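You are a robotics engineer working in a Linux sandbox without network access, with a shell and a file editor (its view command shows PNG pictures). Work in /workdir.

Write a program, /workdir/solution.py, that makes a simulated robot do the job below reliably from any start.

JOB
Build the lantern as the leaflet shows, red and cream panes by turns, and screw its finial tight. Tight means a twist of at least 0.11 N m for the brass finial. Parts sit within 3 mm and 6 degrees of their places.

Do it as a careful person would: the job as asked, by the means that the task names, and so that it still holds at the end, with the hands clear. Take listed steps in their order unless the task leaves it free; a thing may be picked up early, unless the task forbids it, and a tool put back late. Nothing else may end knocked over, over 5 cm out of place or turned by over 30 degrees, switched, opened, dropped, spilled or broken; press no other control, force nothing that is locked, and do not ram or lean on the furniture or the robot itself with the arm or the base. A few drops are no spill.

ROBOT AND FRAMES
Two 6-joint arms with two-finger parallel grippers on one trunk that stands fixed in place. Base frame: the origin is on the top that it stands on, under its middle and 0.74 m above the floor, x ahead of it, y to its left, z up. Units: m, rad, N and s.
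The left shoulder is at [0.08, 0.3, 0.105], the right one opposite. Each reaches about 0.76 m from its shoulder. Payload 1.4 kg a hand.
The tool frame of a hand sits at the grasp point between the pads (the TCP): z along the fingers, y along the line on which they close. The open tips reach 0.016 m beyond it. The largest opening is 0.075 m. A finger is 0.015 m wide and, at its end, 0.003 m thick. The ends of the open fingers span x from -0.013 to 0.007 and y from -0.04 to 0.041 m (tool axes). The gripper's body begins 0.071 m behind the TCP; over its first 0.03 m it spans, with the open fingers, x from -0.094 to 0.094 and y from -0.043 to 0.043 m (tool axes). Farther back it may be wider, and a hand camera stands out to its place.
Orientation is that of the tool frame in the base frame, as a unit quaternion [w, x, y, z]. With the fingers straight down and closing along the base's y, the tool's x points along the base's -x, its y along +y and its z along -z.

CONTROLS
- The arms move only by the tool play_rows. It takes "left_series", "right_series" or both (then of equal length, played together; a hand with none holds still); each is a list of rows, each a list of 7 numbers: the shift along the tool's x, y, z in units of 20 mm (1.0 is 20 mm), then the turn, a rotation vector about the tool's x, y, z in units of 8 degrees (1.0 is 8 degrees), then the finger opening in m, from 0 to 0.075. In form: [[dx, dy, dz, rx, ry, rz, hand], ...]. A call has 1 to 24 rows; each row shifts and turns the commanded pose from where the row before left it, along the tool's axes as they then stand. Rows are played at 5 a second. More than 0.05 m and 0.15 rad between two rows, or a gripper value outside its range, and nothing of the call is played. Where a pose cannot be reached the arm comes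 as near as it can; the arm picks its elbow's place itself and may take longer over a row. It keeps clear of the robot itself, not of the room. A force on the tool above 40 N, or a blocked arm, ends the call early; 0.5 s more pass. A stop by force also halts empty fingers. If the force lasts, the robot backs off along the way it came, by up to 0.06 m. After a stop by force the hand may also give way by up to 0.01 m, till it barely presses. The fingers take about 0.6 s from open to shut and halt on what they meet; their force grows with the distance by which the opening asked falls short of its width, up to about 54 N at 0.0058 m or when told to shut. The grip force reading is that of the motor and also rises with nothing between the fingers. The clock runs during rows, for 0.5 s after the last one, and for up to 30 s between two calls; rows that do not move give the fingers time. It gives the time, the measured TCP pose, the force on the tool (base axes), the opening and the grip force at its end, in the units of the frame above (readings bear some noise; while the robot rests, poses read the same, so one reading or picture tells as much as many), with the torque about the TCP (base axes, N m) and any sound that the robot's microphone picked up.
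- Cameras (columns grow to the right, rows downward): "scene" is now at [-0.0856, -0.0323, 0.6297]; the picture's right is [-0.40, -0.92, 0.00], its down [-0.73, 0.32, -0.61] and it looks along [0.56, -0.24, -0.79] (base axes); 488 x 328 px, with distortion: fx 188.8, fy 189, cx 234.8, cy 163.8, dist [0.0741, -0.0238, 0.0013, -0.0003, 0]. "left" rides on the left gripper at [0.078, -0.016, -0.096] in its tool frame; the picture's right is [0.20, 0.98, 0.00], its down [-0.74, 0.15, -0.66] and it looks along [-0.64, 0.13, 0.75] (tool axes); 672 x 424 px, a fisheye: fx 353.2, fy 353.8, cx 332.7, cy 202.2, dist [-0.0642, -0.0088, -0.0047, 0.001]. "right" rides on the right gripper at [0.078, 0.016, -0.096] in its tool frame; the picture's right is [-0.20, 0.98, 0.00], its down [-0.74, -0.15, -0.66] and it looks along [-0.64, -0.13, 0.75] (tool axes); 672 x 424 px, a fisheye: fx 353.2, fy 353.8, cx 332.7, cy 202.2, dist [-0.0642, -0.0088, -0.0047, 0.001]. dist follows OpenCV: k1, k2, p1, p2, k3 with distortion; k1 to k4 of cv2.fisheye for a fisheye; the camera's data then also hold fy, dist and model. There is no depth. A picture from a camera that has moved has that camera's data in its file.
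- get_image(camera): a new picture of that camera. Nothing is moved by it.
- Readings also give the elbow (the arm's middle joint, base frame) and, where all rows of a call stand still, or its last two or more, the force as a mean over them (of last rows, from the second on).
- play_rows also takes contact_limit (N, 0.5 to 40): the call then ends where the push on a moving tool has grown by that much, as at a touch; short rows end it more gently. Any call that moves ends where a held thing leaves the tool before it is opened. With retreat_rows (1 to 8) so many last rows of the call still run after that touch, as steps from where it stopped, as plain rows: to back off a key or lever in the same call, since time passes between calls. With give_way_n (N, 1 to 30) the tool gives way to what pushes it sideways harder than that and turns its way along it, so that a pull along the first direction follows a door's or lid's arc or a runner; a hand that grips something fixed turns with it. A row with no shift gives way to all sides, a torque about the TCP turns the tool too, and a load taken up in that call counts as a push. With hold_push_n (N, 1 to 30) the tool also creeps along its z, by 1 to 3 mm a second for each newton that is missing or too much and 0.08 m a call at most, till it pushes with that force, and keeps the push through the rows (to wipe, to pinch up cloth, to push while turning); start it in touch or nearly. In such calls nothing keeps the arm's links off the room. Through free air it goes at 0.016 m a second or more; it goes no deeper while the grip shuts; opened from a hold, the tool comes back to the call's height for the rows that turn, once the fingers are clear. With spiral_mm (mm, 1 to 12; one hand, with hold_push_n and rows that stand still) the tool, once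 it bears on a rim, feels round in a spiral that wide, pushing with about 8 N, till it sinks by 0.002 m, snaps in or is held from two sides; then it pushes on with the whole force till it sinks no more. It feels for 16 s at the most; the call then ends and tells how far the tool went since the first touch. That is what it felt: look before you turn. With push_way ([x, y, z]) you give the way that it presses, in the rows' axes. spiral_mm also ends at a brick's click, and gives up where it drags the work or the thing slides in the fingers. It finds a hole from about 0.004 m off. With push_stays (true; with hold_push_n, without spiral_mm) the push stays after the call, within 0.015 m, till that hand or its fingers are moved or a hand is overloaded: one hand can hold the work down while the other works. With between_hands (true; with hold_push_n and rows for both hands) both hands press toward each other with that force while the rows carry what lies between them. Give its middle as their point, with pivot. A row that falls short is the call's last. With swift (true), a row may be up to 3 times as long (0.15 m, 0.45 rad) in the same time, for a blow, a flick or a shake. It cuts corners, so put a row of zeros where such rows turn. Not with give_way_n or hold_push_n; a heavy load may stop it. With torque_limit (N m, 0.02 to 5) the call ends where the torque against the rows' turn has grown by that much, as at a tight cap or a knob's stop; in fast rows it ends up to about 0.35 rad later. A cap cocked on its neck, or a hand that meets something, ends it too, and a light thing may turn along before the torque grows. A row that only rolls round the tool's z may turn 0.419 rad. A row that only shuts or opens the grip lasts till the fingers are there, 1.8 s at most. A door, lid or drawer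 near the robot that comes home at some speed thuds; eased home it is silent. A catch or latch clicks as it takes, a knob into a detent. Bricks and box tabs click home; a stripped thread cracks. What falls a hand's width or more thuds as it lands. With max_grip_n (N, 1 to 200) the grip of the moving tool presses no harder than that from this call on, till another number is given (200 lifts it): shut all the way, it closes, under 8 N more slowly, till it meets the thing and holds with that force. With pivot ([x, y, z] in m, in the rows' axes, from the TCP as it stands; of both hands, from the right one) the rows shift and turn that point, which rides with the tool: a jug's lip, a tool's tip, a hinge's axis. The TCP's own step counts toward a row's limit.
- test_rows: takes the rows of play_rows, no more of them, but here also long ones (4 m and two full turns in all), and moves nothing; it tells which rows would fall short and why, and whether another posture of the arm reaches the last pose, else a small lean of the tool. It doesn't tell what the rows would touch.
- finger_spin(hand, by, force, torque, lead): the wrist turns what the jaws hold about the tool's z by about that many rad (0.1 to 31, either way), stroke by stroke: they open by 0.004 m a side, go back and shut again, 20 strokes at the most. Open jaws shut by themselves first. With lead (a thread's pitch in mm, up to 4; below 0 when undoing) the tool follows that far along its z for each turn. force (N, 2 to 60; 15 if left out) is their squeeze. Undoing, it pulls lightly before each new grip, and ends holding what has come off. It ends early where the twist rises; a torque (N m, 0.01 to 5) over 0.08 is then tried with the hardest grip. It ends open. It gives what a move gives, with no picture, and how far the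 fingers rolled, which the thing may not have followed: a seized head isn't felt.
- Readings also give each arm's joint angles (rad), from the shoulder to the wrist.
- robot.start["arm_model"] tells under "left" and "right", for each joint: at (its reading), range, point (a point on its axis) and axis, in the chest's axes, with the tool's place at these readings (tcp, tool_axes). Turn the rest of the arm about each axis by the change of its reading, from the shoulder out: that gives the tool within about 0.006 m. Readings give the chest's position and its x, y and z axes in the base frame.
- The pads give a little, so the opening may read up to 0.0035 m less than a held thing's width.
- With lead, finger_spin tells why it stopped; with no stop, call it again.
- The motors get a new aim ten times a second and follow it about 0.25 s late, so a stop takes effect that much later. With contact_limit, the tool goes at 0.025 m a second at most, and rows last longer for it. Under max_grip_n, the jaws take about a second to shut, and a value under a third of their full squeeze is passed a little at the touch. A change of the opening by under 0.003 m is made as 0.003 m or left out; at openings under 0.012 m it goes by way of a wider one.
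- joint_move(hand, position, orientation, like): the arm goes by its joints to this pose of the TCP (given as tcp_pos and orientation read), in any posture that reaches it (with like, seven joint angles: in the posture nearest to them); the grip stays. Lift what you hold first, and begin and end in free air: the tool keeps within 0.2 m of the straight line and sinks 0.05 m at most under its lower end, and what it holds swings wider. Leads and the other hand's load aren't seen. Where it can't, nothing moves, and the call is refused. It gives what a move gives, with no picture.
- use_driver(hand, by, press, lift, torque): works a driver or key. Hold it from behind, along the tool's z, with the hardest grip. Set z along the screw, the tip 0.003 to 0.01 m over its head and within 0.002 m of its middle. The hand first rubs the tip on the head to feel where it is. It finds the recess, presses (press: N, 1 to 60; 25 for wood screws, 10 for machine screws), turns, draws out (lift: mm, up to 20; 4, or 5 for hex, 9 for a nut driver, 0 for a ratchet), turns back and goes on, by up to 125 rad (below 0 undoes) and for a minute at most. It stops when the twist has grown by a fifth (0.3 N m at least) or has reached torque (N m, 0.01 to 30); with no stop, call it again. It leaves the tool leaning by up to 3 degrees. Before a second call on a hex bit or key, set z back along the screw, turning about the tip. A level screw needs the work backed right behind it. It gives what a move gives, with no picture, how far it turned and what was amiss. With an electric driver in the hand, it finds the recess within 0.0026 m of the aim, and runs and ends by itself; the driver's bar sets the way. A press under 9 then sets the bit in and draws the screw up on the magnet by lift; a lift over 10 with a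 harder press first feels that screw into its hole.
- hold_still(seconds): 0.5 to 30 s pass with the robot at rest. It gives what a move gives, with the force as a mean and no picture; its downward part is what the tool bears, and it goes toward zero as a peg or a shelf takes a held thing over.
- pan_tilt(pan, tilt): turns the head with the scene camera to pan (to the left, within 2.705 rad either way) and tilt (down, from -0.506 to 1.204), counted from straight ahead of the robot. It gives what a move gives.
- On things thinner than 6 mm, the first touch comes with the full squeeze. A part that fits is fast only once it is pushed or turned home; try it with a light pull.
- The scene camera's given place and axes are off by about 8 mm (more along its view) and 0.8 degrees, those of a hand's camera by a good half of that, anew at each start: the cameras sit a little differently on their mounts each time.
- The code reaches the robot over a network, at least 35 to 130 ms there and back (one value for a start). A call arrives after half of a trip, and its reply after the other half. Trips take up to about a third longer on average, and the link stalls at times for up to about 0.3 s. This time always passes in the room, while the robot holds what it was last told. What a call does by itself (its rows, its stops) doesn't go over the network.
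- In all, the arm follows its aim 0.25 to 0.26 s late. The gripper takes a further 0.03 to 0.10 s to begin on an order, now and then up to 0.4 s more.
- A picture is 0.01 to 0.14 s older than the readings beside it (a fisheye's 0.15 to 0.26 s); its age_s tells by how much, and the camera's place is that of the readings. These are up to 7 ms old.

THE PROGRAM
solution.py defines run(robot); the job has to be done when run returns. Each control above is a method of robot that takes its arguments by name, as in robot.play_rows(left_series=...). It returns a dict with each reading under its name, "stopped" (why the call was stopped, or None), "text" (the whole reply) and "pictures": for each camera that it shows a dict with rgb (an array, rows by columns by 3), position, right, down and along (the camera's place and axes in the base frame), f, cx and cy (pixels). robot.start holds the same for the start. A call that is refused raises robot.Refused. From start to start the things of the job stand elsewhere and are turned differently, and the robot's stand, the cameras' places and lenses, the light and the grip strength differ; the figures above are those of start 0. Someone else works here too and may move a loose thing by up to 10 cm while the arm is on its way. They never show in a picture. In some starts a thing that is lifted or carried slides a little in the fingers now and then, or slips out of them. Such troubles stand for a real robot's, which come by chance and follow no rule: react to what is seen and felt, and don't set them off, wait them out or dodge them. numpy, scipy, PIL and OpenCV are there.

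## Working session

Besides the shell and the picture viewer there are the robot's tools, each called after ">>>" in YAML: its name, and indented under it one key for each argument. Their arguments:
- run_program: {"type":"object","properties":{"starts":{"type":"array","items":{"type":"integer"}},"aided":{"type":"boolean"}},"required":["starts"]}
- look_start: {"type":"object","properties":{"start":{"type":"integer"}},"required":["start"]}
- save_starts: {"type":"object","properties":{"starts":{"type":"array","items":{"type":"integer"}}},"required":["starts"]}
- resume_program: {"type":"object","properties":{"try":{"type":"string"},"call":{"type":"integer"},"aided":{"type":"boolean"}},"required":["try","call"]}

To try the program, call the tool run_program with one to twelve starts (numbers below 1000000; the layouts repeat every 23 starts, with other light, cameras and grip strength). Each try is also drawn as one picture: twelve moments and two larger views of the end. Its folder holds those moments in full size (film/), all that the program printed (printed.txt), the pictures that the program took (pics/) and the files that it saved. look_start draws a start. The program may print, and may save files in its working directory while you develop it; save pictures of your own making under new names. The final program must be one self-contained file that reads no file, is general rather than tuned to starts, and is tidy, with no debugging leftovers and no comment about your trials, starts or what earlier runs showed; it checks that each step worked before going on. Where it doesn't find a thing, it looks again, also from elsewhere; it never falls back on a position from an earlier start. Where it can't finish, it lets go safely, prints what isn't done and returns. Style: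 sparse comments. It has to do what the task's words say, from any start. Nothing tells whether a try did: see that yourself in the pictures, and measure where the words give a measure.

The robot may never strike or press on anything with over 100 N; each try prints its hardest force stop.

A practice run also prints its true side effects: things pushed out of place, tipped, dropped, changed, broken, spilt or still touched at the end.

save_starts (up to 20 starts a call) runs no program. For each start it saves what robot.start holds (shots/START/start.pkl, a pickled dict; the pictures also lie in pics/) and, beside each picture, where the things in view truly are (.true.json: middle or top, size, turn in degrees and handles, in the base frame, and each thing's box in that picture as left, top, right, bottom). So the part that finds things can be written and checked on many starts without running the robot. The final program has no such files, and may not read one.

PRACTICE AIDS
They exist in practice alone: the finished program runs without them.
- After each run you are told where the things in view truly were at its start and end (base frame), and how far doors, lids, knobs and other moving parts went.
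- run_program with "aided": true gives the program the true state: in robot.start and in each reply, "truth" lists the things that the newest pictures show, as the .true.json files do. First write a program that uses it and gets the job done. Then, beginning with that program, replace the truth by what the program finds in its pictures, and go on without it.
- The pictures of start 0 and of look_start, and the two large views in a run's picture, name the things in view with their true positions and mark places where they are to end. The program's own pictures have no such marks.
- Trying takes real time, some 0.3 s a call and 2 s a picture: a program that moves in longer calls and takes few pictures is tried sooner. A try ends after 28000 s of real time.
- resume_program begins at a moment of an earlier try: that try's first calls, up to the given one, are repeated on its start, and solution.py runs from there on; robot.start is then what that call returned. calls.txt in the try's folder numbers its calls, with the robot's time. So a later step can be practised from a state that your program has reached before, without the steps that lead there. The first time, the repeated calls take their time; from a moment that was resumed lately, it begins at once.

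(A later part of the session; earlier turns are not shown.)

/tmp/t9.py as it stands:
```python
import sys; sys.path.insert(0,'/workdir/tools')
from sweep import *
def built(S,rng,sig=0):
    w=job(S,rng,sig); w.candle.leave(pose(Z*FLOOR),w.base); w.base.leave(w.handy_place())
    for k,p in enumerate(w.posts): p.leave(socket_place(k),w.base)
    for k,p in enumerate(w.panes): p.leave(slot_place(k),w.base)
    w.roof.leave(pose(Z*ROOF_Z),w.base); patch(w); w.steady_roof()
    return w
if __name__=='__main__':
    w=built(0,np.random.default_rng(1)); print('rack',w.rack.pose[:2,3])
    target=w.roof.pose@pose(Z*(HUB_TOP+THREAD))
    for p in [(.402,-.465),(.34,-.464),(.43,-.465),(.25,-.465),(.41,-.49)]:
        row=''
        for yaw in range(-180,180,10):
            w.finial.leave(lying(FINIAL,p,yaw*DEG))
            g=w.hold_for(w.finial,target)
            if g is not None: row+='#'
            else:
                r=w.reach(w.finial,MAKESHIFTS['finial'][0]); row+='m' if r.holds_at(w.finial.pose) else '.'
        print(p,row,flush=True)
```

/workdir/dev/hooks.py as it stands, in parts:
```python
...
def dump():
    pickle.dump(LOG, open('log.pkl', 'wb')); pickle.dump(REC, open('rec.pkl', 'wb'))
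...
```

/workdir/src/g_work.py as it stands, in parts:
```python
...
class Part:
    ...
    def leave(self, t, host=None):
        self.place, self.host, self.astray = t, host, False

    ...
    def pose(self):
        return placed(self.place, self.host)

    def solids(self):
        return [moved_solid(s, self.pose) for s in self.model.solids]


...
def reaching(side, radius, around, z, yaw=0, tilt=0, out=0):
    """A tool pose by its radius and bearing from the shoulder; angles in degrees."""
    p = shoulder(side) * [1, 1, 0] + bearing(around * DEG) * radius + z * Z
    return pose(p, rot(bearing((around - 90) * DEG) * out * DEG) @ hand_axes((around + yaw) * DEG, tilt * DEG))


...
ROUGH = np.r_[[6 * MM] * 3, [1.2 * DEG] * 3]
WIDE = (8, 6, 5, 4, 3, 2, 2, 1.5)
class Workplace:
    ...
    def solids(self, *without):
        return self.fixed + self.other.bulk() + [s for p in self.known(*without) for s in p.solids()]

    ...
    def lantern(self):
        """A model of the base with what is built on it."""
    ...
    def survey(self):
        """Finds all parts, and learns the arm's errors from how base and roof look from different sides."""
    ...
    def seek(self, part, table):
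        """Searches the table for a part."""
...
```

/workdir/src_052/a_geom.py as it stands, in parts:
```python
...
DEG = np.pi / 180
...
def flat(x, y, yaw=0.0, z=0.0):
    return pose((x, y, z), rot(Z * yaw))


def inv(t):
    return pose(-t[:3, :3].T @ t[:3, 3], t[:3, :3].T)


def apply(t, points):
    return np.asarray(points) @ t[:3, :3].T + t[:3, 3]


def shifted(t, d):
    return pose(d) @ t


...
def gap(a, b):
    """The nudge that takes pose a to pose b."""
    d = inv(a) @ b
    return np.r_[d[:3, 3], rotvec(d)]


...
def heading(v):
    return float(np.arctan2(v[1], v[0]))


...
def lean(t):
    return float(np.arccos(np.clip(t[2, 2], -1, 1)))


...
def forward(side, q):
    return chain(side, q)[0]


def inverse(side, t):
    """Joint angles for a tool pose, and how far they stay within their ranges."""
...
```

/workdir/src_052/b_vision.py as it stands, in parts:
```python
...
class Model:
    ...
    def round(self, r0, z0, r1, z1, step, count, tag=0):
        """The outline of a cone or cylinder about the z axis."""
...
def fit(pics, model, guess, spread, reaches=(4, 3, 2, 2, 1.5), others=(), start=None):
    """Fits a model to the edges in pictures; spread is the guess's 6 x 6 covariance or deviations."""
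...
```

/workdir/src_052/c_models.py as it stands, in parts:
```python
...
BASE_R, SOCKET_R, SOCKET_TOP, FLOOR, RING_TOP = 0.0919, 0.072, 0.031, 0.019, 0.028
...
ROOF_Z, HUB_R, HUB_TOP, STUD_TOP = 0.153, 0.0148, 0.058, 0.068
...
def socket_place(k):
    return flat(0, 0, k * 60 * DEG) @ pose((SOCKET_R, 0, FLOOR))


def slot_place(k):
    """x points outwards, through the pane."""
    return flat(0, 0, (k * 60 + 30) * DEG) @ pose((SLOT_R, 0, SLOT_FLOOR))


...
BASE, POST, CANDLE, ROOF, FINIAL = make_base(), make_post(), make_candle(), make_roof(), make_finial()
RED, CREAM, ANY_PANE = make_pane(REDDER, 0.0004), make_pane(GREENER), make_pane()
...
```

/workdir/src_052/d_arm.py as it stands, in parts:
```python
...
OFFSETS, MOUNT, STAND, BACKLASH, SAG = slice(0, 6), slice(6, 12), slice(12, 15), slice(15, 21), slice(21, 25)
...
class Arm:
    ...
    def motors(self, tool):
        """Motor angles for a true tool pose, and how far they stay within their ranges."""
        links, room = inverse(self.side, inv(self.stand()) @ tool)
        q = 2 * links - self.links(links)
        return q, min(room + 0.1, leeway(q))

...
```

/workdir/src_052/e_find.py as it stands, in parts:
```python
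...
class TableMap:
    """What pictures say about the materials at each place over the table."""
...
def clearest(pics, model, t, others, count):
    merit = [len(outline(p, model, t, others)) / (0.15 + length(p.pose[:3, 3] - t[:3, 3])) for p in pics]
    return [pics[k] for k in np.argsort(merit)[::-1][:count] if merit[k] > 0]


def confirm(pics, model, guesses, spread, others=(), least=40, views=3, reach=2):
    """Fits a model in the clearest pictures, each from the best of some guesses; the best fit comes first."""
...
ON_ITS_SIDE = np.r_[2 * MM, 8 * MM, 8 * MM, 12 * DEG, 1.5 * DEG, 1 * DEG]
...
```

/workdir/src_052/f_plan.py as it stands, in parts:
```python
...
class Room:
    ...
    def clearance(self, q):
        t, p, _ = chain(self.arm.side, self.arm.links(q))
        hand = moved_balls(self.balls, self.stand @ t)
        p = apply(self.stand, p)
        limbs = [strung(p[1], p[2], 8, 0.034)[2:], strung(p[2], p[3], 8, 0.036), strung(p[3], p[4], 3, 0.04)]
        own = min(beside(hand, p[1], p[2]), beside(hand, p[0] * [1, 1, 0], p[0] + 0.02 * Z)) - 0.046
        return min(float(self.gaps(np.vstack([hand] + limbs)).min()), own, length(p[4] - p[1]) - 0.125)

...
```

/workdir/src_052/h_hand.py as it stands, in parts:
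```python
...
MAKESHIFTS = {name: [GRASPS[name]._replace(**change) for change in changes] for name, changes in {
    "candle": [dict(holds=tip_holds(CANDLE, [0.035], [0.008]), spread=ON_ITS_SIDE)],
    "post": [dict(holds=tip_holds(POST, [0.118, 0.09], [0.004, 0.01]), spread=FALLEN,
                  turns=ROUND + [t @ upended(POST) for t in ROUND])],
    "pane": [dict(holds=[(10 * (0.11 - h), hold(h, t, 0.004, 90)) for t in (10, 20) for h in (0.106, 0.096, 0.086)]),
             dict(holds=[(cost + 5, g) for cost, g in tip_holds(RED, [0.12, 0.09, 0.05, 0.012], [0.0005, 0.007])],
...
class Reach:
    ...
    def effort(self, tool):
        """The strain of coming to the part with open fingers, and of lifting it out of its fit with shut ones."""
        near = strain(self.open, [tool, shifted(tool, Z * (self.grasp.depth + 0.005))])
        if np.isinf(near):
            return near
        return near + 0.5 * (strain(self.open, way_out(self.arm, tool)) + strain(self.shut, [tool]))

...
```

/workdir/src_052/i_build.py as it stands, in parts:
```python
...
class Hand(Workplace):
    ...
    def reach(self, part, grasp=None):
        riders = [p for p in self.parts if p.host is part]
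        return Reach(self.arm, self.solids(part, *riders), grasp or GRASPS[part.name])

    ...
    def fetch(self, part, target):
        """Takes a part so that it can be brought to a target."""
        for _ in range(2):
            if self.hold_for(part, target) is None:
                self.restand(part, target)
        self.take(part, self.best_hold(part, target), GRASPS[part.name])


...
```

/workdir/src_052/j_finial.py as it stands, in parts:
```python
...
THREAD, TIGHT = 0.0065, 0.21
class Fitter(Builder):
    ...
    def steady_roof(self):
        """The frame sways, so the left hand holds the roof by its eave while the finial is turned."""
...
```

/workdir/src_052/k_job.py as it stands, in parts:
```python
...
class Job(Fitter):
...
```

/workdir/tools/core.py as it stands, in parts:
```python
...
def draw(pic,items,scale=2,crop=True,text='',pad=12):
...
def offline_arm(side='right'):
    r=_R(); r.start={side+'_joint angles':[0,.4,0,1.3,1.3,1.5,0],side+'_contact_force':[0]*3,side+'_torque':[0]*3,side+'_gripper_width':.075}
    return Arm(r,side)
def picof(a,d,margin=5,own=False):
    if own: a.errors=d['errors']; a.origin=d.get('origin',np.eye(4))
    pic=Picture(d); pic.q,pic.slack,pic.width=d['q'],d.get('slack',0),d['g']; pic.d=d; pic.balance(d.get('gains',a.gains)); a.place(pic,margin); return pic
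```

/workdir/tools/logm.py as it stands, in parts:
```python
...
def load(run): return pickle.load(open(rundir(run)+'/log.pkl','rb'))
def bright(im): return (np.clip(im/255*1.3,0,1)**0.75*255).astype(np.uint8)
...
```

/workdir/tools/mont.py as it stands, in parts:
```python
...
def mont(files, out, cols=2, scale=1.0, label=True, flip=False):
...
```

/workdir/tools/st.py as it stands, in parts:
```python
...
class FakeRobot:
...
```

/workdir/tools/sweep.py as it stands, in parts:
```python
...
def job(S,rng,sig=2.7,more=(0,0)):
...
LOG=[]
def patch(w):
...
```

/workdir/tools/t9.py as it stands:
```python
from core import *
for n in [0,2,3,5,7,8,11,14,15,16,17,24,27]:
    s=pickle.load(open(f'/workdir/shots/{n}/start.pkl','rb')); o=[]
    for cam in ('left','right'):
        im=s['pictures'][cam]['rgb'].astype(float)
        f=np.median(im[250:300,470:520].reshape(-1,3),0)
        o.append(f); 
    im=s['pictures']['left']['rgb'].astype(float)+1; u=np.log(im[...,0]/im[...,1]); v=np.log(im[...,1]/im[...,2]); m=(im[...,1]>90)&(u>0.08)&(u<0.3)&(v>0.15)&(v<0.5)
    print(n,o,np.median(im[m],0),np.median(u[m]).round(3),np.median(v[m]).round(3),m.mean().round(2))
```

```bash
cd /workdir; ls runs/055_start66/pics | sed 's/_.*//' | sort -n | uniq | head -60 | tr '\n' ' '; echo; f=$(ls runs/055_start66/pics/*right.json | head -3 | tail -1); echo $f; cat $f; echo; cat tools/st.py tools/logm.py tools/mont.py; python3 - <<'E'
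import pickle
d=pickle.load(open('/workdir/shots/66/start.pkl','rb')); print(d.keys()); print({k:v for k,v in d['pictures']['right'].items() if k!='rgb'}); print(d['right_joint angles'],d['right_tcp_pos'],d['right_orientation'])
E
```

```text
000 010 012 015 017 020 022 024 027 029 031 034 036 038 041 043 046 048 051 054 062 066 069 074 092 094 100 104 106 121 125 130 134 142 144 147 149 151 153 156 158 160 162 165 167 169 172 175 177 180 182 188 191 193 201 214 216 220 223 226 
runs/055_start66/pics/012_right.json
{"position": [0.1111, -0.2964, 0.2684], "right": [0.4446, 0.8944, 0.0498], "down": [0.5001, -0.294, 0.8145], "along": [0.7431, -0.3373, -0.5779], "f": 353.2, "cx": 332.7, "cy": 202.2, "fy": 353.8, "dist": [-0.0642, -0.0088, -0.0047, 0.001], "model": "fisheye", "age_s": 0.177}
from core import *
class FakeRobot:
    Refused=KeyError
    start={s+k:v for s in('left','right') for k,v in {'_joint angles':[0,.4,0,1.3,1.3,1.5,0],'_contact_force':[0]*3,'_torque':[0]*3,'_gripper_width':.075}.items()}
def state(fn):
    d=pickle.load(open(fn,'rb')); w=Job(FakeRobot()); w.__dict__.update(d.get('extra',{}))
    w.fixed,w.in_hand=d['fixed'],d['in_hand']
    w.other.q=w.other.motors(reaching('left',.24,40,.225,0,19))[0]
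    for a,v in zip((w.other,w.arm),d['arms']): a.__dict__.update(v)
    w.parts=[Part(n,globals()[m],t) for n,m,t,h in d['parts']]
    for p,(n,m,t,h) in zip(w.parts,d['parts']): p.host=None if h is None else w.rack if h=='rack' else w.parts[h]
    if 'racks' in d: w.rack.place,w.post_rack.place=d['racks']
    one=lambda n:[p for p in w.parts if p.name==n]
    w.base,w.roof,w.candle,w.finial=(one(n)[0] for n in('base','roof','candle','finial')); w.posts,w.panes=one('post'),one('pane')
    w.held=None if d['held'] is None else w.parts[d['held']]; return w
import sys,pickle,glob,cv2,numpy as np
sys.path.insert(0,'/workdir/tools')
from mont import mont
# logm.py run[.start] out cols scale idx[:x0,y0,x1,y1]...
def rundir(run):
    r,*s=str(run).split('.')
    return sorted(glob.glob(f'/workdir/runs/{int(r):03d}_*'+('start'+s[0] if s else '')))[0]
def load(run): return pickle.load(open(rundir(run)+'/log.pkl','rb'))
def bright(im): return (np.clip(im/255*1.3,0,1)**0.75*255).astype(np.uint8)
if __name__=='__main__':
    L=load(sys.argv[1]); ims=[]
    idx=sys.argv[5:] or [str(i) for i in range(len(L))]
    for a in idx:
        i,*b=a.split(':'); d=L[int(i)]
        im=bright(d['rgb'][...,::-1])
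        if d['cam']!='scene': im=im[::-1,::-1]
        if b: x0,y0,x1,y1=map(int,b[0].split(',')); im=im[y0:y1,x0:x1]
        im=cv2.resize(im,None,fx=float(sys.argv[4]),fy=float(sys.argv[4]),interpolation=cv2.INTER_CUBIC if float(sys.argv[4])>1 else cv2.INTER_AREA)
        cv2.putText(im,f"{i} {d['name']}",(4,14),0,0.5,(0,255,255),1); ims.append(im)
    mont(ims,sys.argv[2],int(sys.argv[3]),1)
import sys, cv2, numpy as np
def mont(files, out, cols=2, scale=1.0, label=True, flip=False):
    ims=[]
    for f in files:
        im=cv2.imread(f) if isinstance(f,str) else f
        if flip: im=im[::-1,::-1].copy()
        im=cv2.resize(im,None,fx=scale,fy=scale,interpolation=cv2.INTER_CUBIC if scale>1 else cv2.INTER_AREA)
        if label and isinstance(f,str): cv2.putText(im,f[-34:],(4,14),0,0.45,(0,255,255),1)
        ims.append(im)
    h=max(i.shape[0] for i in ims); w=max(i.shape[1] for i in ims)
    rows=(len(ims)+cols-1)//cols
    M=np.zeros((rows*h,cols*w,3),np.uint8)
    for k,i in enumerate(ims):
        M[k//cols*h:k//cols*h+i.shape[0],k%cols*w:k%cols*w+i.shape[1]]=i
    cv2.imwrite(out,M)
if __name__=='__main__':
    s=float(sys.argv[3])
    mont(sys.argv[4:],sys.argv[1],int(sys.argv[2]),abs(s),flip=s<0)
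dict_keys(['stopped', 'text', 'time_s', 'left_tcp_pos', 'left_orientation', 'left_contact_force', 'left_torque', 'left_gripper_width', 'left_grip_force', 'left_joint angles', 'left_elbow', 'right_tcp_pos', 'right_orientation', 'right_contact_force', 'right_torque', 'right_gripper_width', 'right_grip_force', 'right_joint angles', 'right_elbow', 'chest position', 'chest axes', 'head pan, tilt', 'pictures', 'arm_model'])
{'position': array([ 0.1074, -0.609 ,  0.2241]), 'right': array([ 0.2218,  0.9744, -0.0369]), 'down': array([ 0.7296, -0.1408,  0.6693]), 'along': array([ 0.6469, -0.1754, -0.7421]), 'f': 353.2, 'cx': 332.7, 'cy': 202.2, 'fy': 353.8, 'dist': array([-0.0642, -0.0088, -0.0047,  0.001 ]), 'model': 'fisheye', 'age_s': 0.174}
[-1.089, 0.354, 0.0, 1.391, 1.36, 1.581, -1.07] [0.1869, -0.6301, 0.1288] [0.004, 0.01, 1.0, -0.019]
```

```bash
cd /workdir; cat > tools/replay.py <<'E'
from st import *
import json,os
def saved(run,S):
    """pictures of a final-build run as log records, keyed by call"""
    st=pickle.load(open(f'/workdir/shots/{S}/start.pkl','rb')); out={}
    def cam(d):
        u,_,v=np.linalg.svd(np.array([d['right'],d['down'],d['along']],float).T); return pose(d['position'],u@v)
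    M={}
    for side in('left','right'):
        M[side]=inv(forward(side,np.array(st[side+'_joint angles'])[[0,1,3,4,5,6]]))@cam(st['pictures'][side])
    for f in glob.glob(f'/workdir/runs/{run:03d}_start{S}/pics/*.json'):
        n,side=os.path.basename(f)[:-5].split('_')
        if side not in M: continue
        d=json.load(open(f)); d['rgb']=cv2.imread(f[:-5]+'.png')[...,::-1]; d['cam']=side
        d['q']=inverse(side,cam(d)@inv(M[side]))[0]; d['g']=.075; d['slack']=np.zeros(6); d['call']=int(n)
        if int(n): out[int(n)]=d
    ks=sorted(out)
    for a,b in zip(ks,ks[1:]):
        if out[a]['cam']==out[b]['cam']: out[b]['slack']=np.clip(-(out[b]['q']-out[a]['q'])/(.15*DEG),-1,1)
    return {k:out[k] for k in ks}
def surveyed(P,n1=13,n2=5):
    w=Job(FakeRobot()); w.other.q=w.other.motors(reaching('left',.24,40,.225,0,19))[0]; L=list(P.values())
    w.look_round=lambda:[picof(w.arm,d,18) for d in L[:n1]]
    w.pictures_of=lambda *a,**k:[picof(w.arm,d,4) for d in L[n1:n1+n2]]
    w.arm.q=L[n1-1]['q']; w.survey(); w.surveyed=True; return w
E
cat > /tmp/t11.py <<'E'
import sys; sys.path.insert(0,'/workdir/tools')
from replay import *
P=saved(55,66); print([(k,d['cam'][0]) for k,d in P.items() if k>1000])
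w=surveyed(P)
print((w.arm.errors[:6]/DEG).round(1),(w.arm.errors[STAND]*[1e3,57.3,57.3]).round(1))
t=w.finial.pose; print('finial',t,apply(t,FINIAL.middle),heading(t[:3,2])/DEG,lean(t)/DEG)
print('base',w.base.pose[:3,3],'rack',w.rack.pose[:3,3])
pickle.dump(dict(errors=w.arm.errors,gains=w.arm.gains,finial=t,fixed=w.fixed,rack=w.rack.pose,post_rack=w.post_rack.pose),open('/tmp/s66.pkl','wb'))
E
time python3 /tmp/t11.py
```

```text
[(1006, 'r'), (1022, 'r'), (1043, 'r'), (1045, 'r'), (1047, 'r'), (1049, 'r'), (1051, 'r'), (1053, 'r'), (1055, 'r'), (1059, 'r'), (1061, 'r'), (1063, 'r'), (1065, 'r'), (1067, 'r'), (1069, 'r'), (1071, 'r'), (1073, 'r'), (1075, 'r'), (1078, 'r'), (1080, 'r'), (1082, 'r'), (1084, 'r'), (1086, 'r'), (1092, 'r'), (1095, 'r'), (1097, 'r'), (1102, 'r'), (1123, 'r'), (1125, 'r'), (1128, 'r'), (1130, 'r'), (1132, 'r'), (1135, 'r'), (1137, 'r'), (1139, 'r'), (1150, 'r'), (1164, 'r'), (1166, 'r'), (1168, 'r'), (1170, 'r'), (1172, 'r'), (1174, 'r'), (1176, 'r'), (1178, 'r'), (1186, 'r'), (1189, 'r'), (1191, 'r'), (1199, 'r'), (1220, 'r'), (1221, 'r'), (1224, 'l'), (1226, 'l'), (1228, 'l'), (1230, 'l'), (1236, 'l'), (1243, 'l'), (1248, 'r'), (1250, 'r'), (1252, 'r'), (1254, 'r'), (1257, 'r'), (1260, 'r'), (1263, 'r'), (1265, 'r'), (1267, 'r'), (1269, 'r'), (1273, 'r'), (1275, 'r'), (1277, 'r'), (1279, 'r'), (1282, 'r'), (1284, 'r'), (1286, 'r'), (1288, 'r'), (1290, 'r'), (1292, 'r'), (1296, 'r'), (1298, 'r'), (1300, 'r'), (1302, 'r'), (1305, 'r'), (1309, 'r'), (1311, 'r'), (1313, 'r'), (1315, 'r'), (1317, 'r'), (1321, 'r'), (1323, 'r'), (1325, 'r'), (1327, 'r'), (1330, 'r'), (1333, 'r'), (1335, 'r'), (1337, 'r'), (1339, 'r'), (1341, 'r'), (1345, 'r'), (1347, 'r'), (1349, 'r'), (1351, 'r'), (1355, 'r'), (1357, 'r'), (1359, 'r'), (1361, 'r'), (1363, 'r'),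 (1365, 'r')]
[ 0.   0.5  0.1  1.5  3.4 -1.1] [-0.8  0.2 -0.7]
finial [[ 0.0149 -0.1551  0.9878  0.3747]
 [ 0.0032  0.9879  0.1551 -0.4802]
 [-0.9999  0.0008  0.0152  0.0111]
 [ 0.      0.      0.      1.    ]] [ 0.3938 -0.4772  0.0114] 8.924747983672173 89.12823022657427
base [ 0.3767 -0.2277  0.    ] rack [ 0.3317 -0.3914  0.    ]
real	0m28.317s
user	0m25.721s
sys	0m0.718s
```

```bash
cd /workdir; cat > /tmp/t12.py <<'E'
import sys; sys.path.insert(0,'/workdir/tools')
from replay import *
P=saved(55,66); s=pickle.load(open('/tmp/s66.pkl','rb')); a=offline_arm(); a.errors,a.gains=s['errors'],s['gains']
pics=[picof(a,d,6) for k,d in P.items() if d['cam']=='right' and (k<40 or 1245<k<1295)]
t=s['finial']; best=clearest(pics,FINIAL,t,(),8); ims=[]
for p in best:
    f=fit(p,FINIAL,t,ON_ITS_SIDE,WIDE); print(p.d['call'],f.match,f.seen,apply(f.pose,FINIAL.middle),heading(f.pose[:3,2])/DEG,lean(f.pose)/DEG)
    ims.append(draw(p,[(FINIAL,f.pose)],4,text=str(p.d['call']),pad=14))
mont(ims,'/workdir/view/a.png',4,1)
E
python3 /tmp/t12.py
```

```text
1284 0.9466666666666667 75 [ 0.3931 -0.4761  0.0097] 9.6674676108056 88.90082238276794
1282 0.7948717948717948 78 [ 0.3918 -0.48    0.0095] 8.422010967901514 90.0418514734126
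24 0.44155844155844154 77 [ 0.3927 -0.4781  0.0108] 7.431389865369624 90.36686621743729
1263 0.974025974025974 77 [ 0.3937 -0.4762  0.0101] 10.038859587704144 88.5254107604594
1257 0.7922077922077922 77 [ 0.3913 -0.4799  0.0106] 9.35349728107598 89.45066303008741
29 0.9863013698630136 73 [ 0.3947 -0.4761  0.0099] 9.127342093163904 88.47781791474826
1286 0.9459459459459459 74 [ 0.3941 -0.4761  0.0105] 10.17659950167704 88.17355502198478
1273 0.948051948051948 77 [ 0.3946 -0.478   0.0096] 10.715760346397913 88.62116632153618
```

View /workdir/view/a.png

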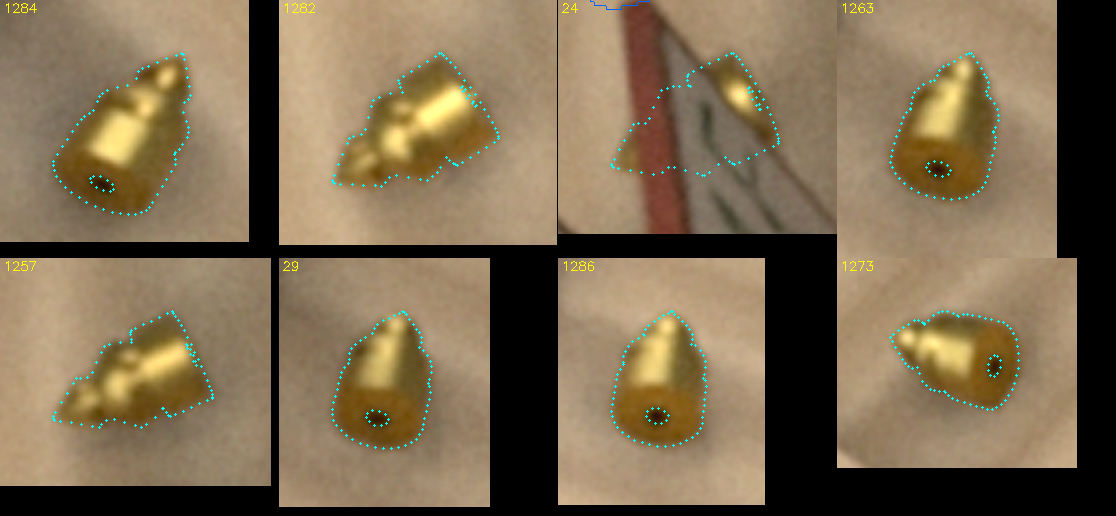

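```bash
cd /workdir; cat > /tmp/t13.py <<'E'
import sys; sys.path.insert(0,'/tmp')
from t9 import *
s=pickle.load(open('/tmp/s66.pkl','rb'))
def scene66():
    w=job(0,np.random.default_rng(1),0); w.arm.errors=s['errors']; w.fixed=s['fixed']; w.rack.leave(s['rack']); w.post_rack.leave(s['post_rack'])
    w.candle.leave(pose(Z*FLOOR),w.base); w.base.leave(flat(.311,-.209,21*DEG))
    for k,p in enumerate(w.posts): p.leave(socket_place(k),w.base)
    for k,p in enumerate(w.panes): p.leave(slot_place(k),w.base)
    w.roof.leave(pose(Z*ROOF_Z),w.base); w.finial.leave(s['finial']); patch(w); w.steady_roof(); return w
if __name__=='__main__':
  for dz in (.002,.001,0,-.001,-.002):
    w=scene66(); w.finial.leave(shifted(s['finial'],Z*dz)); target=w.roof.pose@pose(Z*(HUB_TOP+THREAD))
    r=w.reach(w.finial,MAKESHIFTS['finial'][0]); out=[]
    for c,g in r.grasp.holds:
        for sp_ in r.grasp.turns:
            tool=w.finial.pose@sp_@g
            if tool[2,2]<-.95:
                q,sp=w.arm.motors(tool)
                if sp>-.3: out.append('%.0f: sp %.3f cl %.4f/%.4f q4 %.0f q6 %.0f eff %.1f'%(np.arccos(-tool[2,2])/DEG,sp,r.open.clearance(q),r.shut.clearance(q),q[3]/DEG,q[5]/DEG,r.effort(tool)))
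    print(dz,out)
    try: w.fetch(w.finial,target); print('  ok',LOG[-3:])
    except Trouble as e: print('  FAIL',e)
E
time python3 /tmp/t13.py
```

```text
0.002 ['1: sp 0.473 cl 0.0053/0.0053 q4 60 q6 -33 eff 1.3', '15: sp 0.218 cl -0.0014/0.0016 q4 74 q6 -38 eff inf', '15: sp 0.694 cl -0.0013/0.0016 q4 47 q6 -28 eff inf', '15: sp -0.263 cl -0.0014/0.0016 q4 66 q6 133 eff inf']
  ok ['pinch 40/112', 'MAKESHIFT finial w25']
0.001 ['1: sp 0.477 cl 0.0043/0.0043 q4 59 q6 -33 eff 1.9', '15: sp 0.221 cl -0.0024/0.0006 q4 74 q6 -38 eff inf', '15: sp 0.697 cl -0.0023/0.0006 q4 47 q6 -28 eff inf', '15: sp -0.263 cl -0.0024/0.0006 q4 66 q6 133 eff inf']
  ok ['MAKESHIFT finial w25', 'pinch 40/112', 'MAKESHIFT finial w25']
0 ['1: sp 0.480 cl 0.0033/0.0033 q4 59 q6 -33 eff 2.7', '15: sp 0.225 cl -0.0034/-0.0004 q4 74 q6 -38 eff inf', '15: sp 0.701 cl -0.0033/-0.0004 q4 47 q6 -28 eff inf', '15: sp -0.263 cl -0.0034/-0.0004 q4 66 q6 133 eff inf']
  ok ['MAKESHIFT finial w25', 'pinch 40/112', 'MAKESHIFT finial w25']
-0.001 ['1: sp 0.484 cl 0.0023/0.0023 q4 59 q6 -33 eff 4.4', '15: sp 0.228 cl -0.0044/-0.0014 q4 73 q6 -38 eff inf', '15: sp 0.704 cl -0.0043/-0.0014 q4 47 q6 -28 eff inf', '15: sp -0.263 cl -0.0044/-0.0014 q4 66 q6 133 eff inf']
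  ok ['MAKESHIFT finial w25', 'pinch 40/112', 'MAKESHIFT finial w25']
-0.002 ['1: sp 0.488 cl 0.0013/0.0013 q4 59 q6 -33 eff inf', '15: sp 0.232 cl -0.0054/-0.0024 q4 73 q6 -38 eff inf', '15: sp 0.708 cl -0.0053/-0.0024 q4 46 q6 -28 eff inf', '15: sp -0.263 cl -0.0054/-0.0024 q4 65 q6 133 eff inf']
  FAIL the hand can't get at the finial
real	0m55.093s
user	0m53.714s
sys	0m0.065s
```

```bash
cd /workdir; cat > /tmp/t14.py <<'E'
import sys; sys.path.insert(0,'/workdir/tools')
from replay import *
def sheet(run,S,a,b,out,cols=5,scale=.42):
    P=saved(run,S); ims=[]
    for k,d in P.items():
        if a<=k<=b:
            im=np.ascontiguousarray(cv2.resize(bright(d['rgb'][...,::-1])[::-1,::-1],None,fx=scale,fy=scale,interpolation=cv2.INTER_AREA)); cv2.putText(im,str(k),(3,14),0,.5,(0,255,255),1); ims.append(im)
    mont(ims,out,cols,1)
if __name__=='__main__':
    sheet(*map(int,sys.argv[1:5]),sys.argv[5],*([int(sys.argv[6]),float(sys.argv[7])] if len(sys.argv)>6 else []))
E
python3 - <<'E'
import sys; sys.path.insert(0,'/workdir/tools')
from replay import *
for S in (65,66):
    P=saved(55,S); print(S,' '.join('%d%s'%(k,'' if d['cam']=='right' else 'L') for k,d in P.items()))
E
python3 /tmp/t14.py 55 66 1006 1199 view/a.png 6 .32
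```

```text
65 10 12 15 17 20 22 24 27 29 31 34 36 38 41 43 46 48 51 55 63 67 71 80 97 99 104 108 110 125 128 134 137 140 146 161 164 172 175 179 187 203 205 211 214 217 229 245 247 254 257 261 266 281 283 288 291 294 302 321 323 332 335 338 343 359 362 367 374 382 402 405 410 416 427 446 448 455 461 476 496 498 509 514 527 545 547 552 558 567 587 591 597 603 621 657 659 662 664 666 668 670 672 674 685 688 691 704 729 730 733L 736L 738L 741L 747L 752L 755 761 764 766 780 785 788 791 810 812 815 817 820 823 825 827 829 831 834 845 868 871 907 946 987 1022 1061 1103 1116
66 10 12 15 17 20 22 24 27 29 31 34 36 38 41 43 46 48 51 54 62 66 69 74 92 94 100 104 106 121 125 130 134 142 144 147 149 151 153 156 158 160 162 165 167 169 172 175 177 180 182 188 191 193 201 214 216 220 223 226 231 244 246 250 253 257 267 285 287 292 296 298 303 326 328 332 336 338 347 363 365 371 377 380 387 445 451 468 471 478 482 484 489 509 512 517 524 541 576 579 587 593 599 630 632 636 641 650 699 709 732 735 742 747 756 782 784 788 794 810 814 817 826 891 897 914 918 925 931 939 1006 1022 1043 1045 1047 1049 1051 1053 1055 1059 1061 1063 1065 1067 1069 1071 1073 1075 1078 1080 1082 1084 1086 1092 1095 1097 1102 1123 1125 1128 1130 1132 1135 1137 1139 1150 1164 1166 1168 1170 1172 1174 1176 1178 1186 1189 1191 1199 1220 1221 1224L 1226L 1228L 1230L 1236L 1243L 1248 1250 1252 1254 1257 1260 1263 1265 1267 1269 1273 1275 1277 1279 1282 1284 1286 1288 1290 1292 1296 1298 1300 1302 1305 1309 1311 1313 1315 1317 1321 1323 1325 1327 1330 1333 1335 1337 1339 1341 1345 1347 1349 1351 1355 1357 1359 1361 1363 1365
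```

View /workdir/view/a.png

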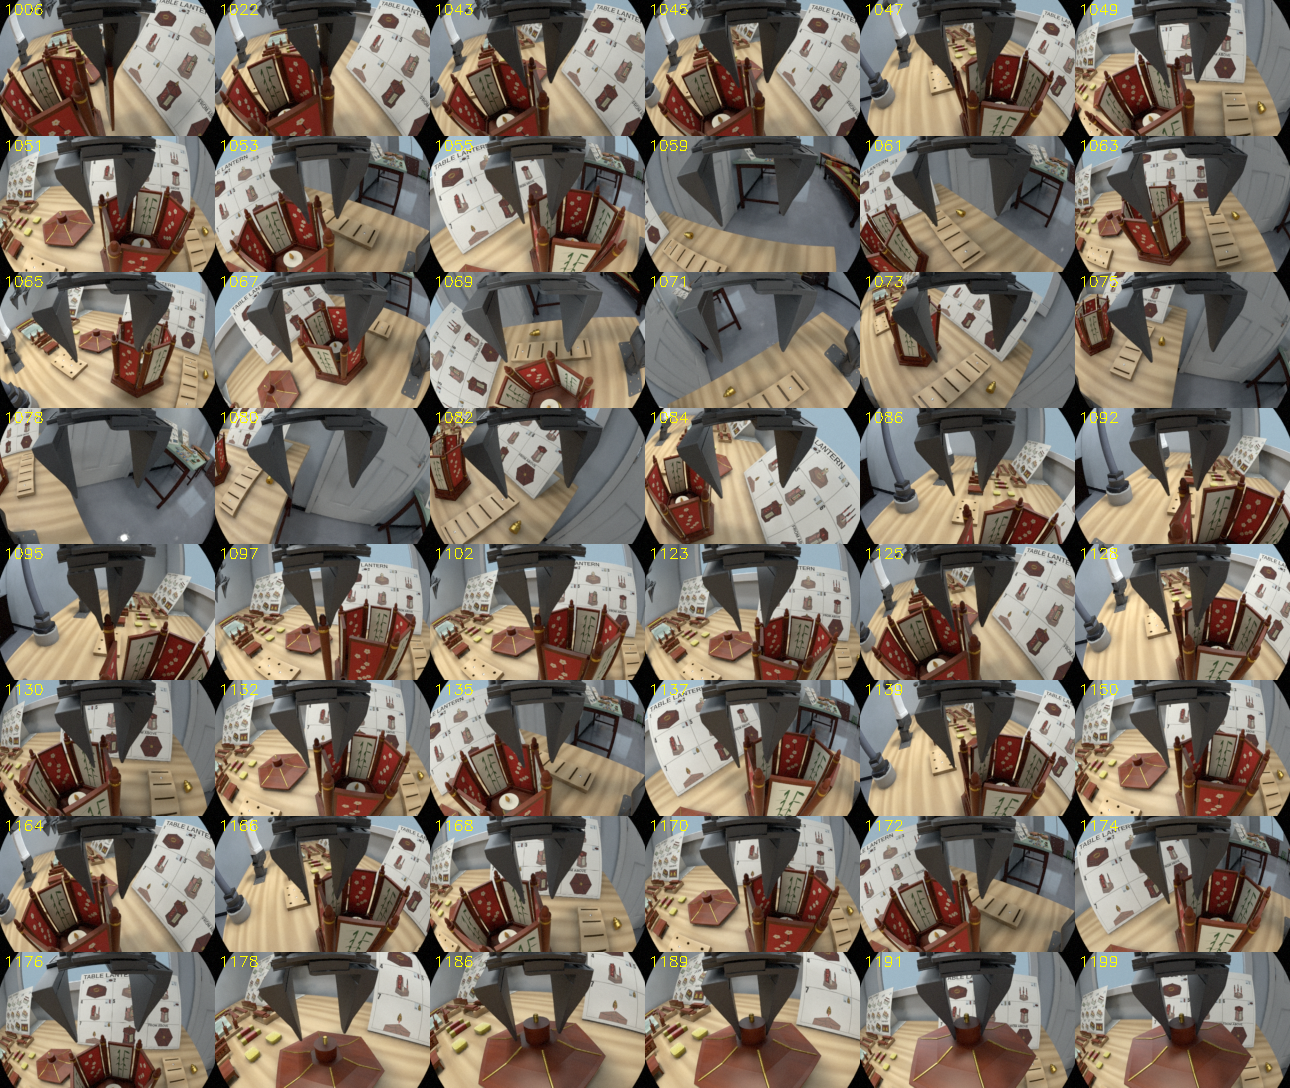

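```bash
cd /workdir; python3 - <<'E'
import sys; sys.path.insert(0,'/workdir/tools')
from replay import *
P=saved(55,66); ims=[]
for k in (925,931,939,1047,1051,1092):
    im=np.ascontiguousarray(cv2.resize(bright(P[k]['rgb'][...,::-1])[::-1,::-1],None,fx=.7,fy=.7,interpolation=cv2.INTER_AREA)); cv2.putText(im,str(k),(3,14),0,.5,(0,255,255),1); ims.append(im)
mont(ims,'view/a.png',3,1)
E
python3 /tmp/t14.py 55 65 752 871 view/b.png 6 .32
```

```text
(no output)
```

View /workdir/view/a.png

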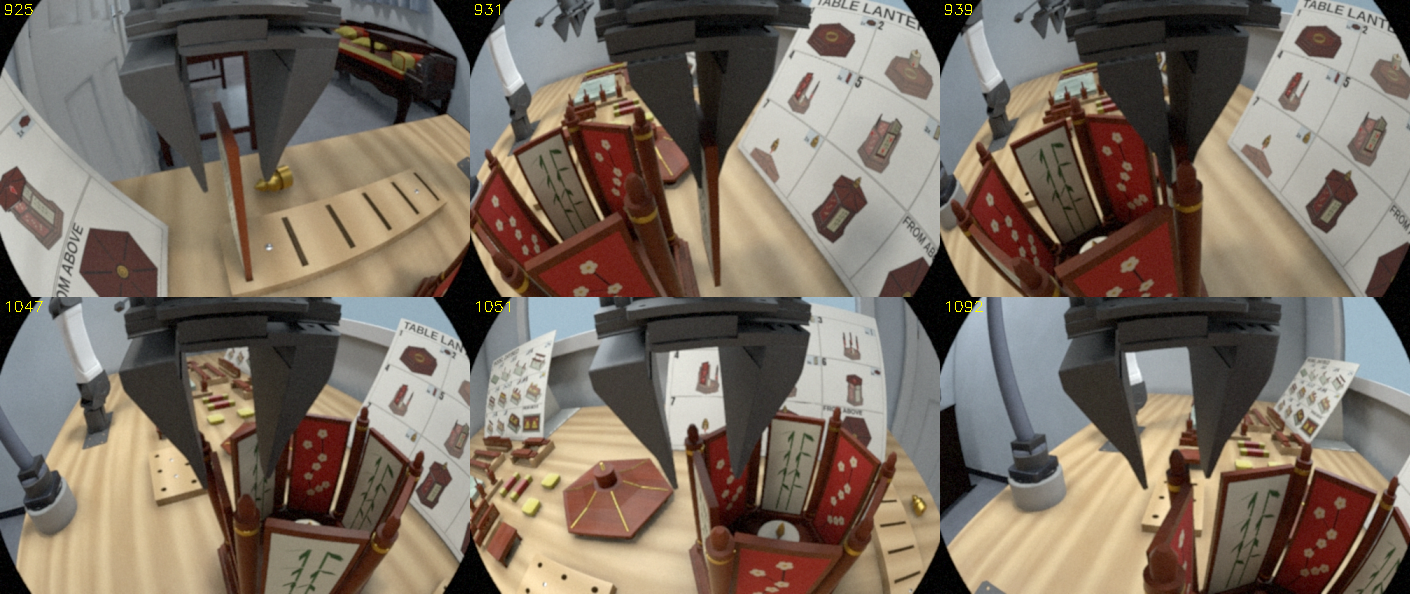

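View /workdir/view/b.png

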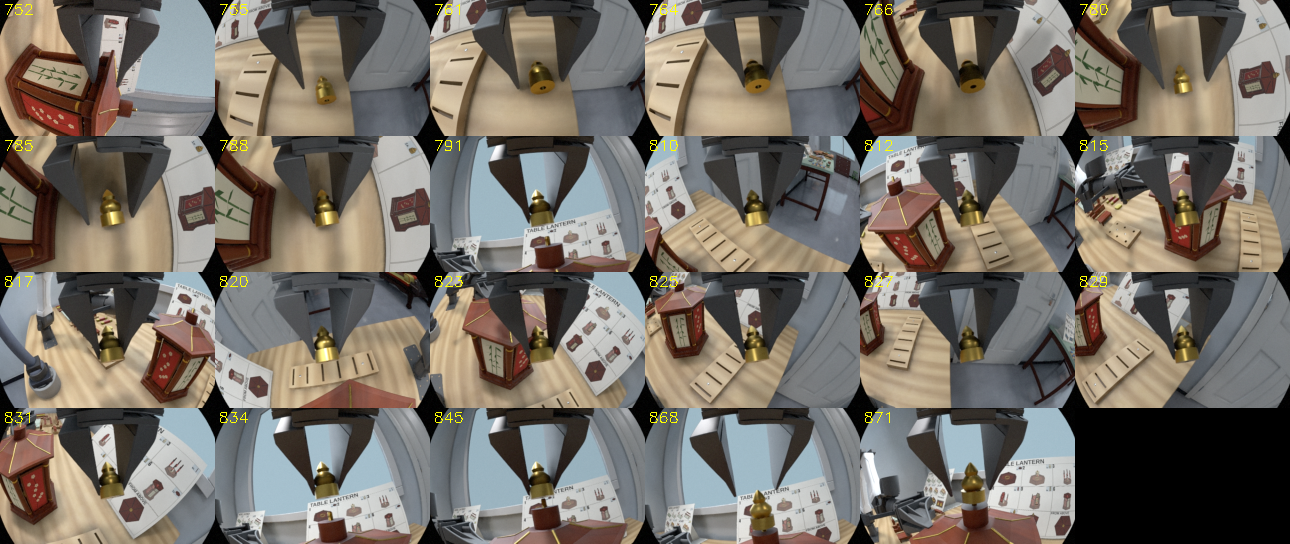

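```bash
cd /workdir; cat > /tmp/t15.py <<'E'
import sys; sys.path.insert(0,'/tmp')
from t13 import *
from replay import saved
P=saved(55,66); w=scene66(); w.arm.gains=s['gains']
for k,p in enumerate(w.panes): p.model=RED if k%2==0 else CREAM
for lo,hi in((1248,1269),(1273,1292),(1296,1317),(1321,1341),(1345,1365)):
    pics=[picof(w.arm,d,6) for k,d in P.items() if lo<=k<=hi]
    f=confirm(pics,w.lantern(),[w.base.pose],ROUGH/3,w.solids(*w.built()),20)
    print(lo,len(pics),[(p.d['call'],round(x.match,2),x.seen,(gap(w.base.pose,x.pose)[:3]*1e3).round(1)) for p,x in f])
    print('   all',[(p.d['call'],round(x.match,2),x.seen) for p in pics for x in [fit(p,w.lantern(),w.base.pose,ROUGH/3,WIDE,w.solids(*w.built()))] if x.seen])
    print('   seek',w.seek(w.base,TableMap(pics)) is not None)
E
time python3 /tmp/t15.py; python3 /tmp/t14.py 55 66 1220 1269 view/b.png 6 .32
```

```text
1248 10 [(1254, 0.41, 486, array([2.2, 2.2, 1.4])), (1252, 0.38, 362, array([1.9, 0.3, 3.2])), (1250, 0.35, 358, array([ 2.4, -0.6,  2.2]))]
   all [(1248, 0.58, 90), (1250, 0.35, 360), (1252, 0.38, 363), (1254, 0.4, 487), (1257, 0.96, 28), (1260, 0.47, 309), (1263, 0.43, 247), (1265, 0.47, 236), (1267, 0.45, 182), (1269, 0.42, 300)]
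   seek False
1273 10 [(1279, 0.47, 396, array([2.4, 0. , 0.7])), (1277, 0.47, 401, array([ 2.7, -0.5,  0.7])), (1275, 0.46, 329, array([2. , 1.2, 2.8]))]
   all [(1275, 0.46, 327), (1277, 0.47, 401), (1279, 0.47, 396), (1284, 0.45, 244), (1286, 0.38, 265), (1288, 0.52, 126), (1290, 0.51, 161), (1292, 0.44, 258)]
   seek True
1296 10 [(1302, 0.42, 396, array([1.7, 0.8, 2.4])), (1300, 0.41, 363, array([1.3, 1.3, 3.3])), (1298, 0.39, 410, array([ 2.8, -0.9,  2.4]))]
   all [(1296, 0.6, 25), (1298, 0.4, 409), (1300, 0.4, 363), (1302, 0.42, 396), (1305, 1.0, 3), (1309, 0.43, 290), (1311, 0.39, 258), (1313, 0.5, 151), (1315, 0.4, 138), (1317, 0.4, 275)]
   seek True
1321 10 [(1325, 0.43, 376, array([ 2.5, -0.7,  0.9])), (1323, 0.42, 389, array([ 3.3, -0.6,  1.1])), (1327, 0.35, 536, array([2.5, 0.7, 2. ]))]
   all [(1321, 0.54, 140), (1323, 0.42, 388), (1325, 0.43, 375), (1327, 0.37, 521), (1330, 0.91, 56), (1333, 0.46, 336), (1335, 0.47, 209), (1337, 0.37, 227), (1339, 0.42, 238), (1341, 0.41, 306)]
   seek True
1345 10 [(1347, 0.49, 272, array([3.7, 0.3, 2.5])), (1351, 0.43, 381, array([ 2.6, -0.6,  1.4])), (1349, 0.41, 372, array([ 2.5, -0.6,  1.2]))]
   all [(1347, 0.51, 271), (1349, 0.42, 372), (1351, 0.42, 381), (1357, 0.5, 224), (1359, 0.33, 249), (1361, 0.54, 72), (1363, 0.43, 123), (1365, 0.39, 271)]
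   seek True
real	1m9.169s
user	1m7.604s
sys	0m0.283s
```

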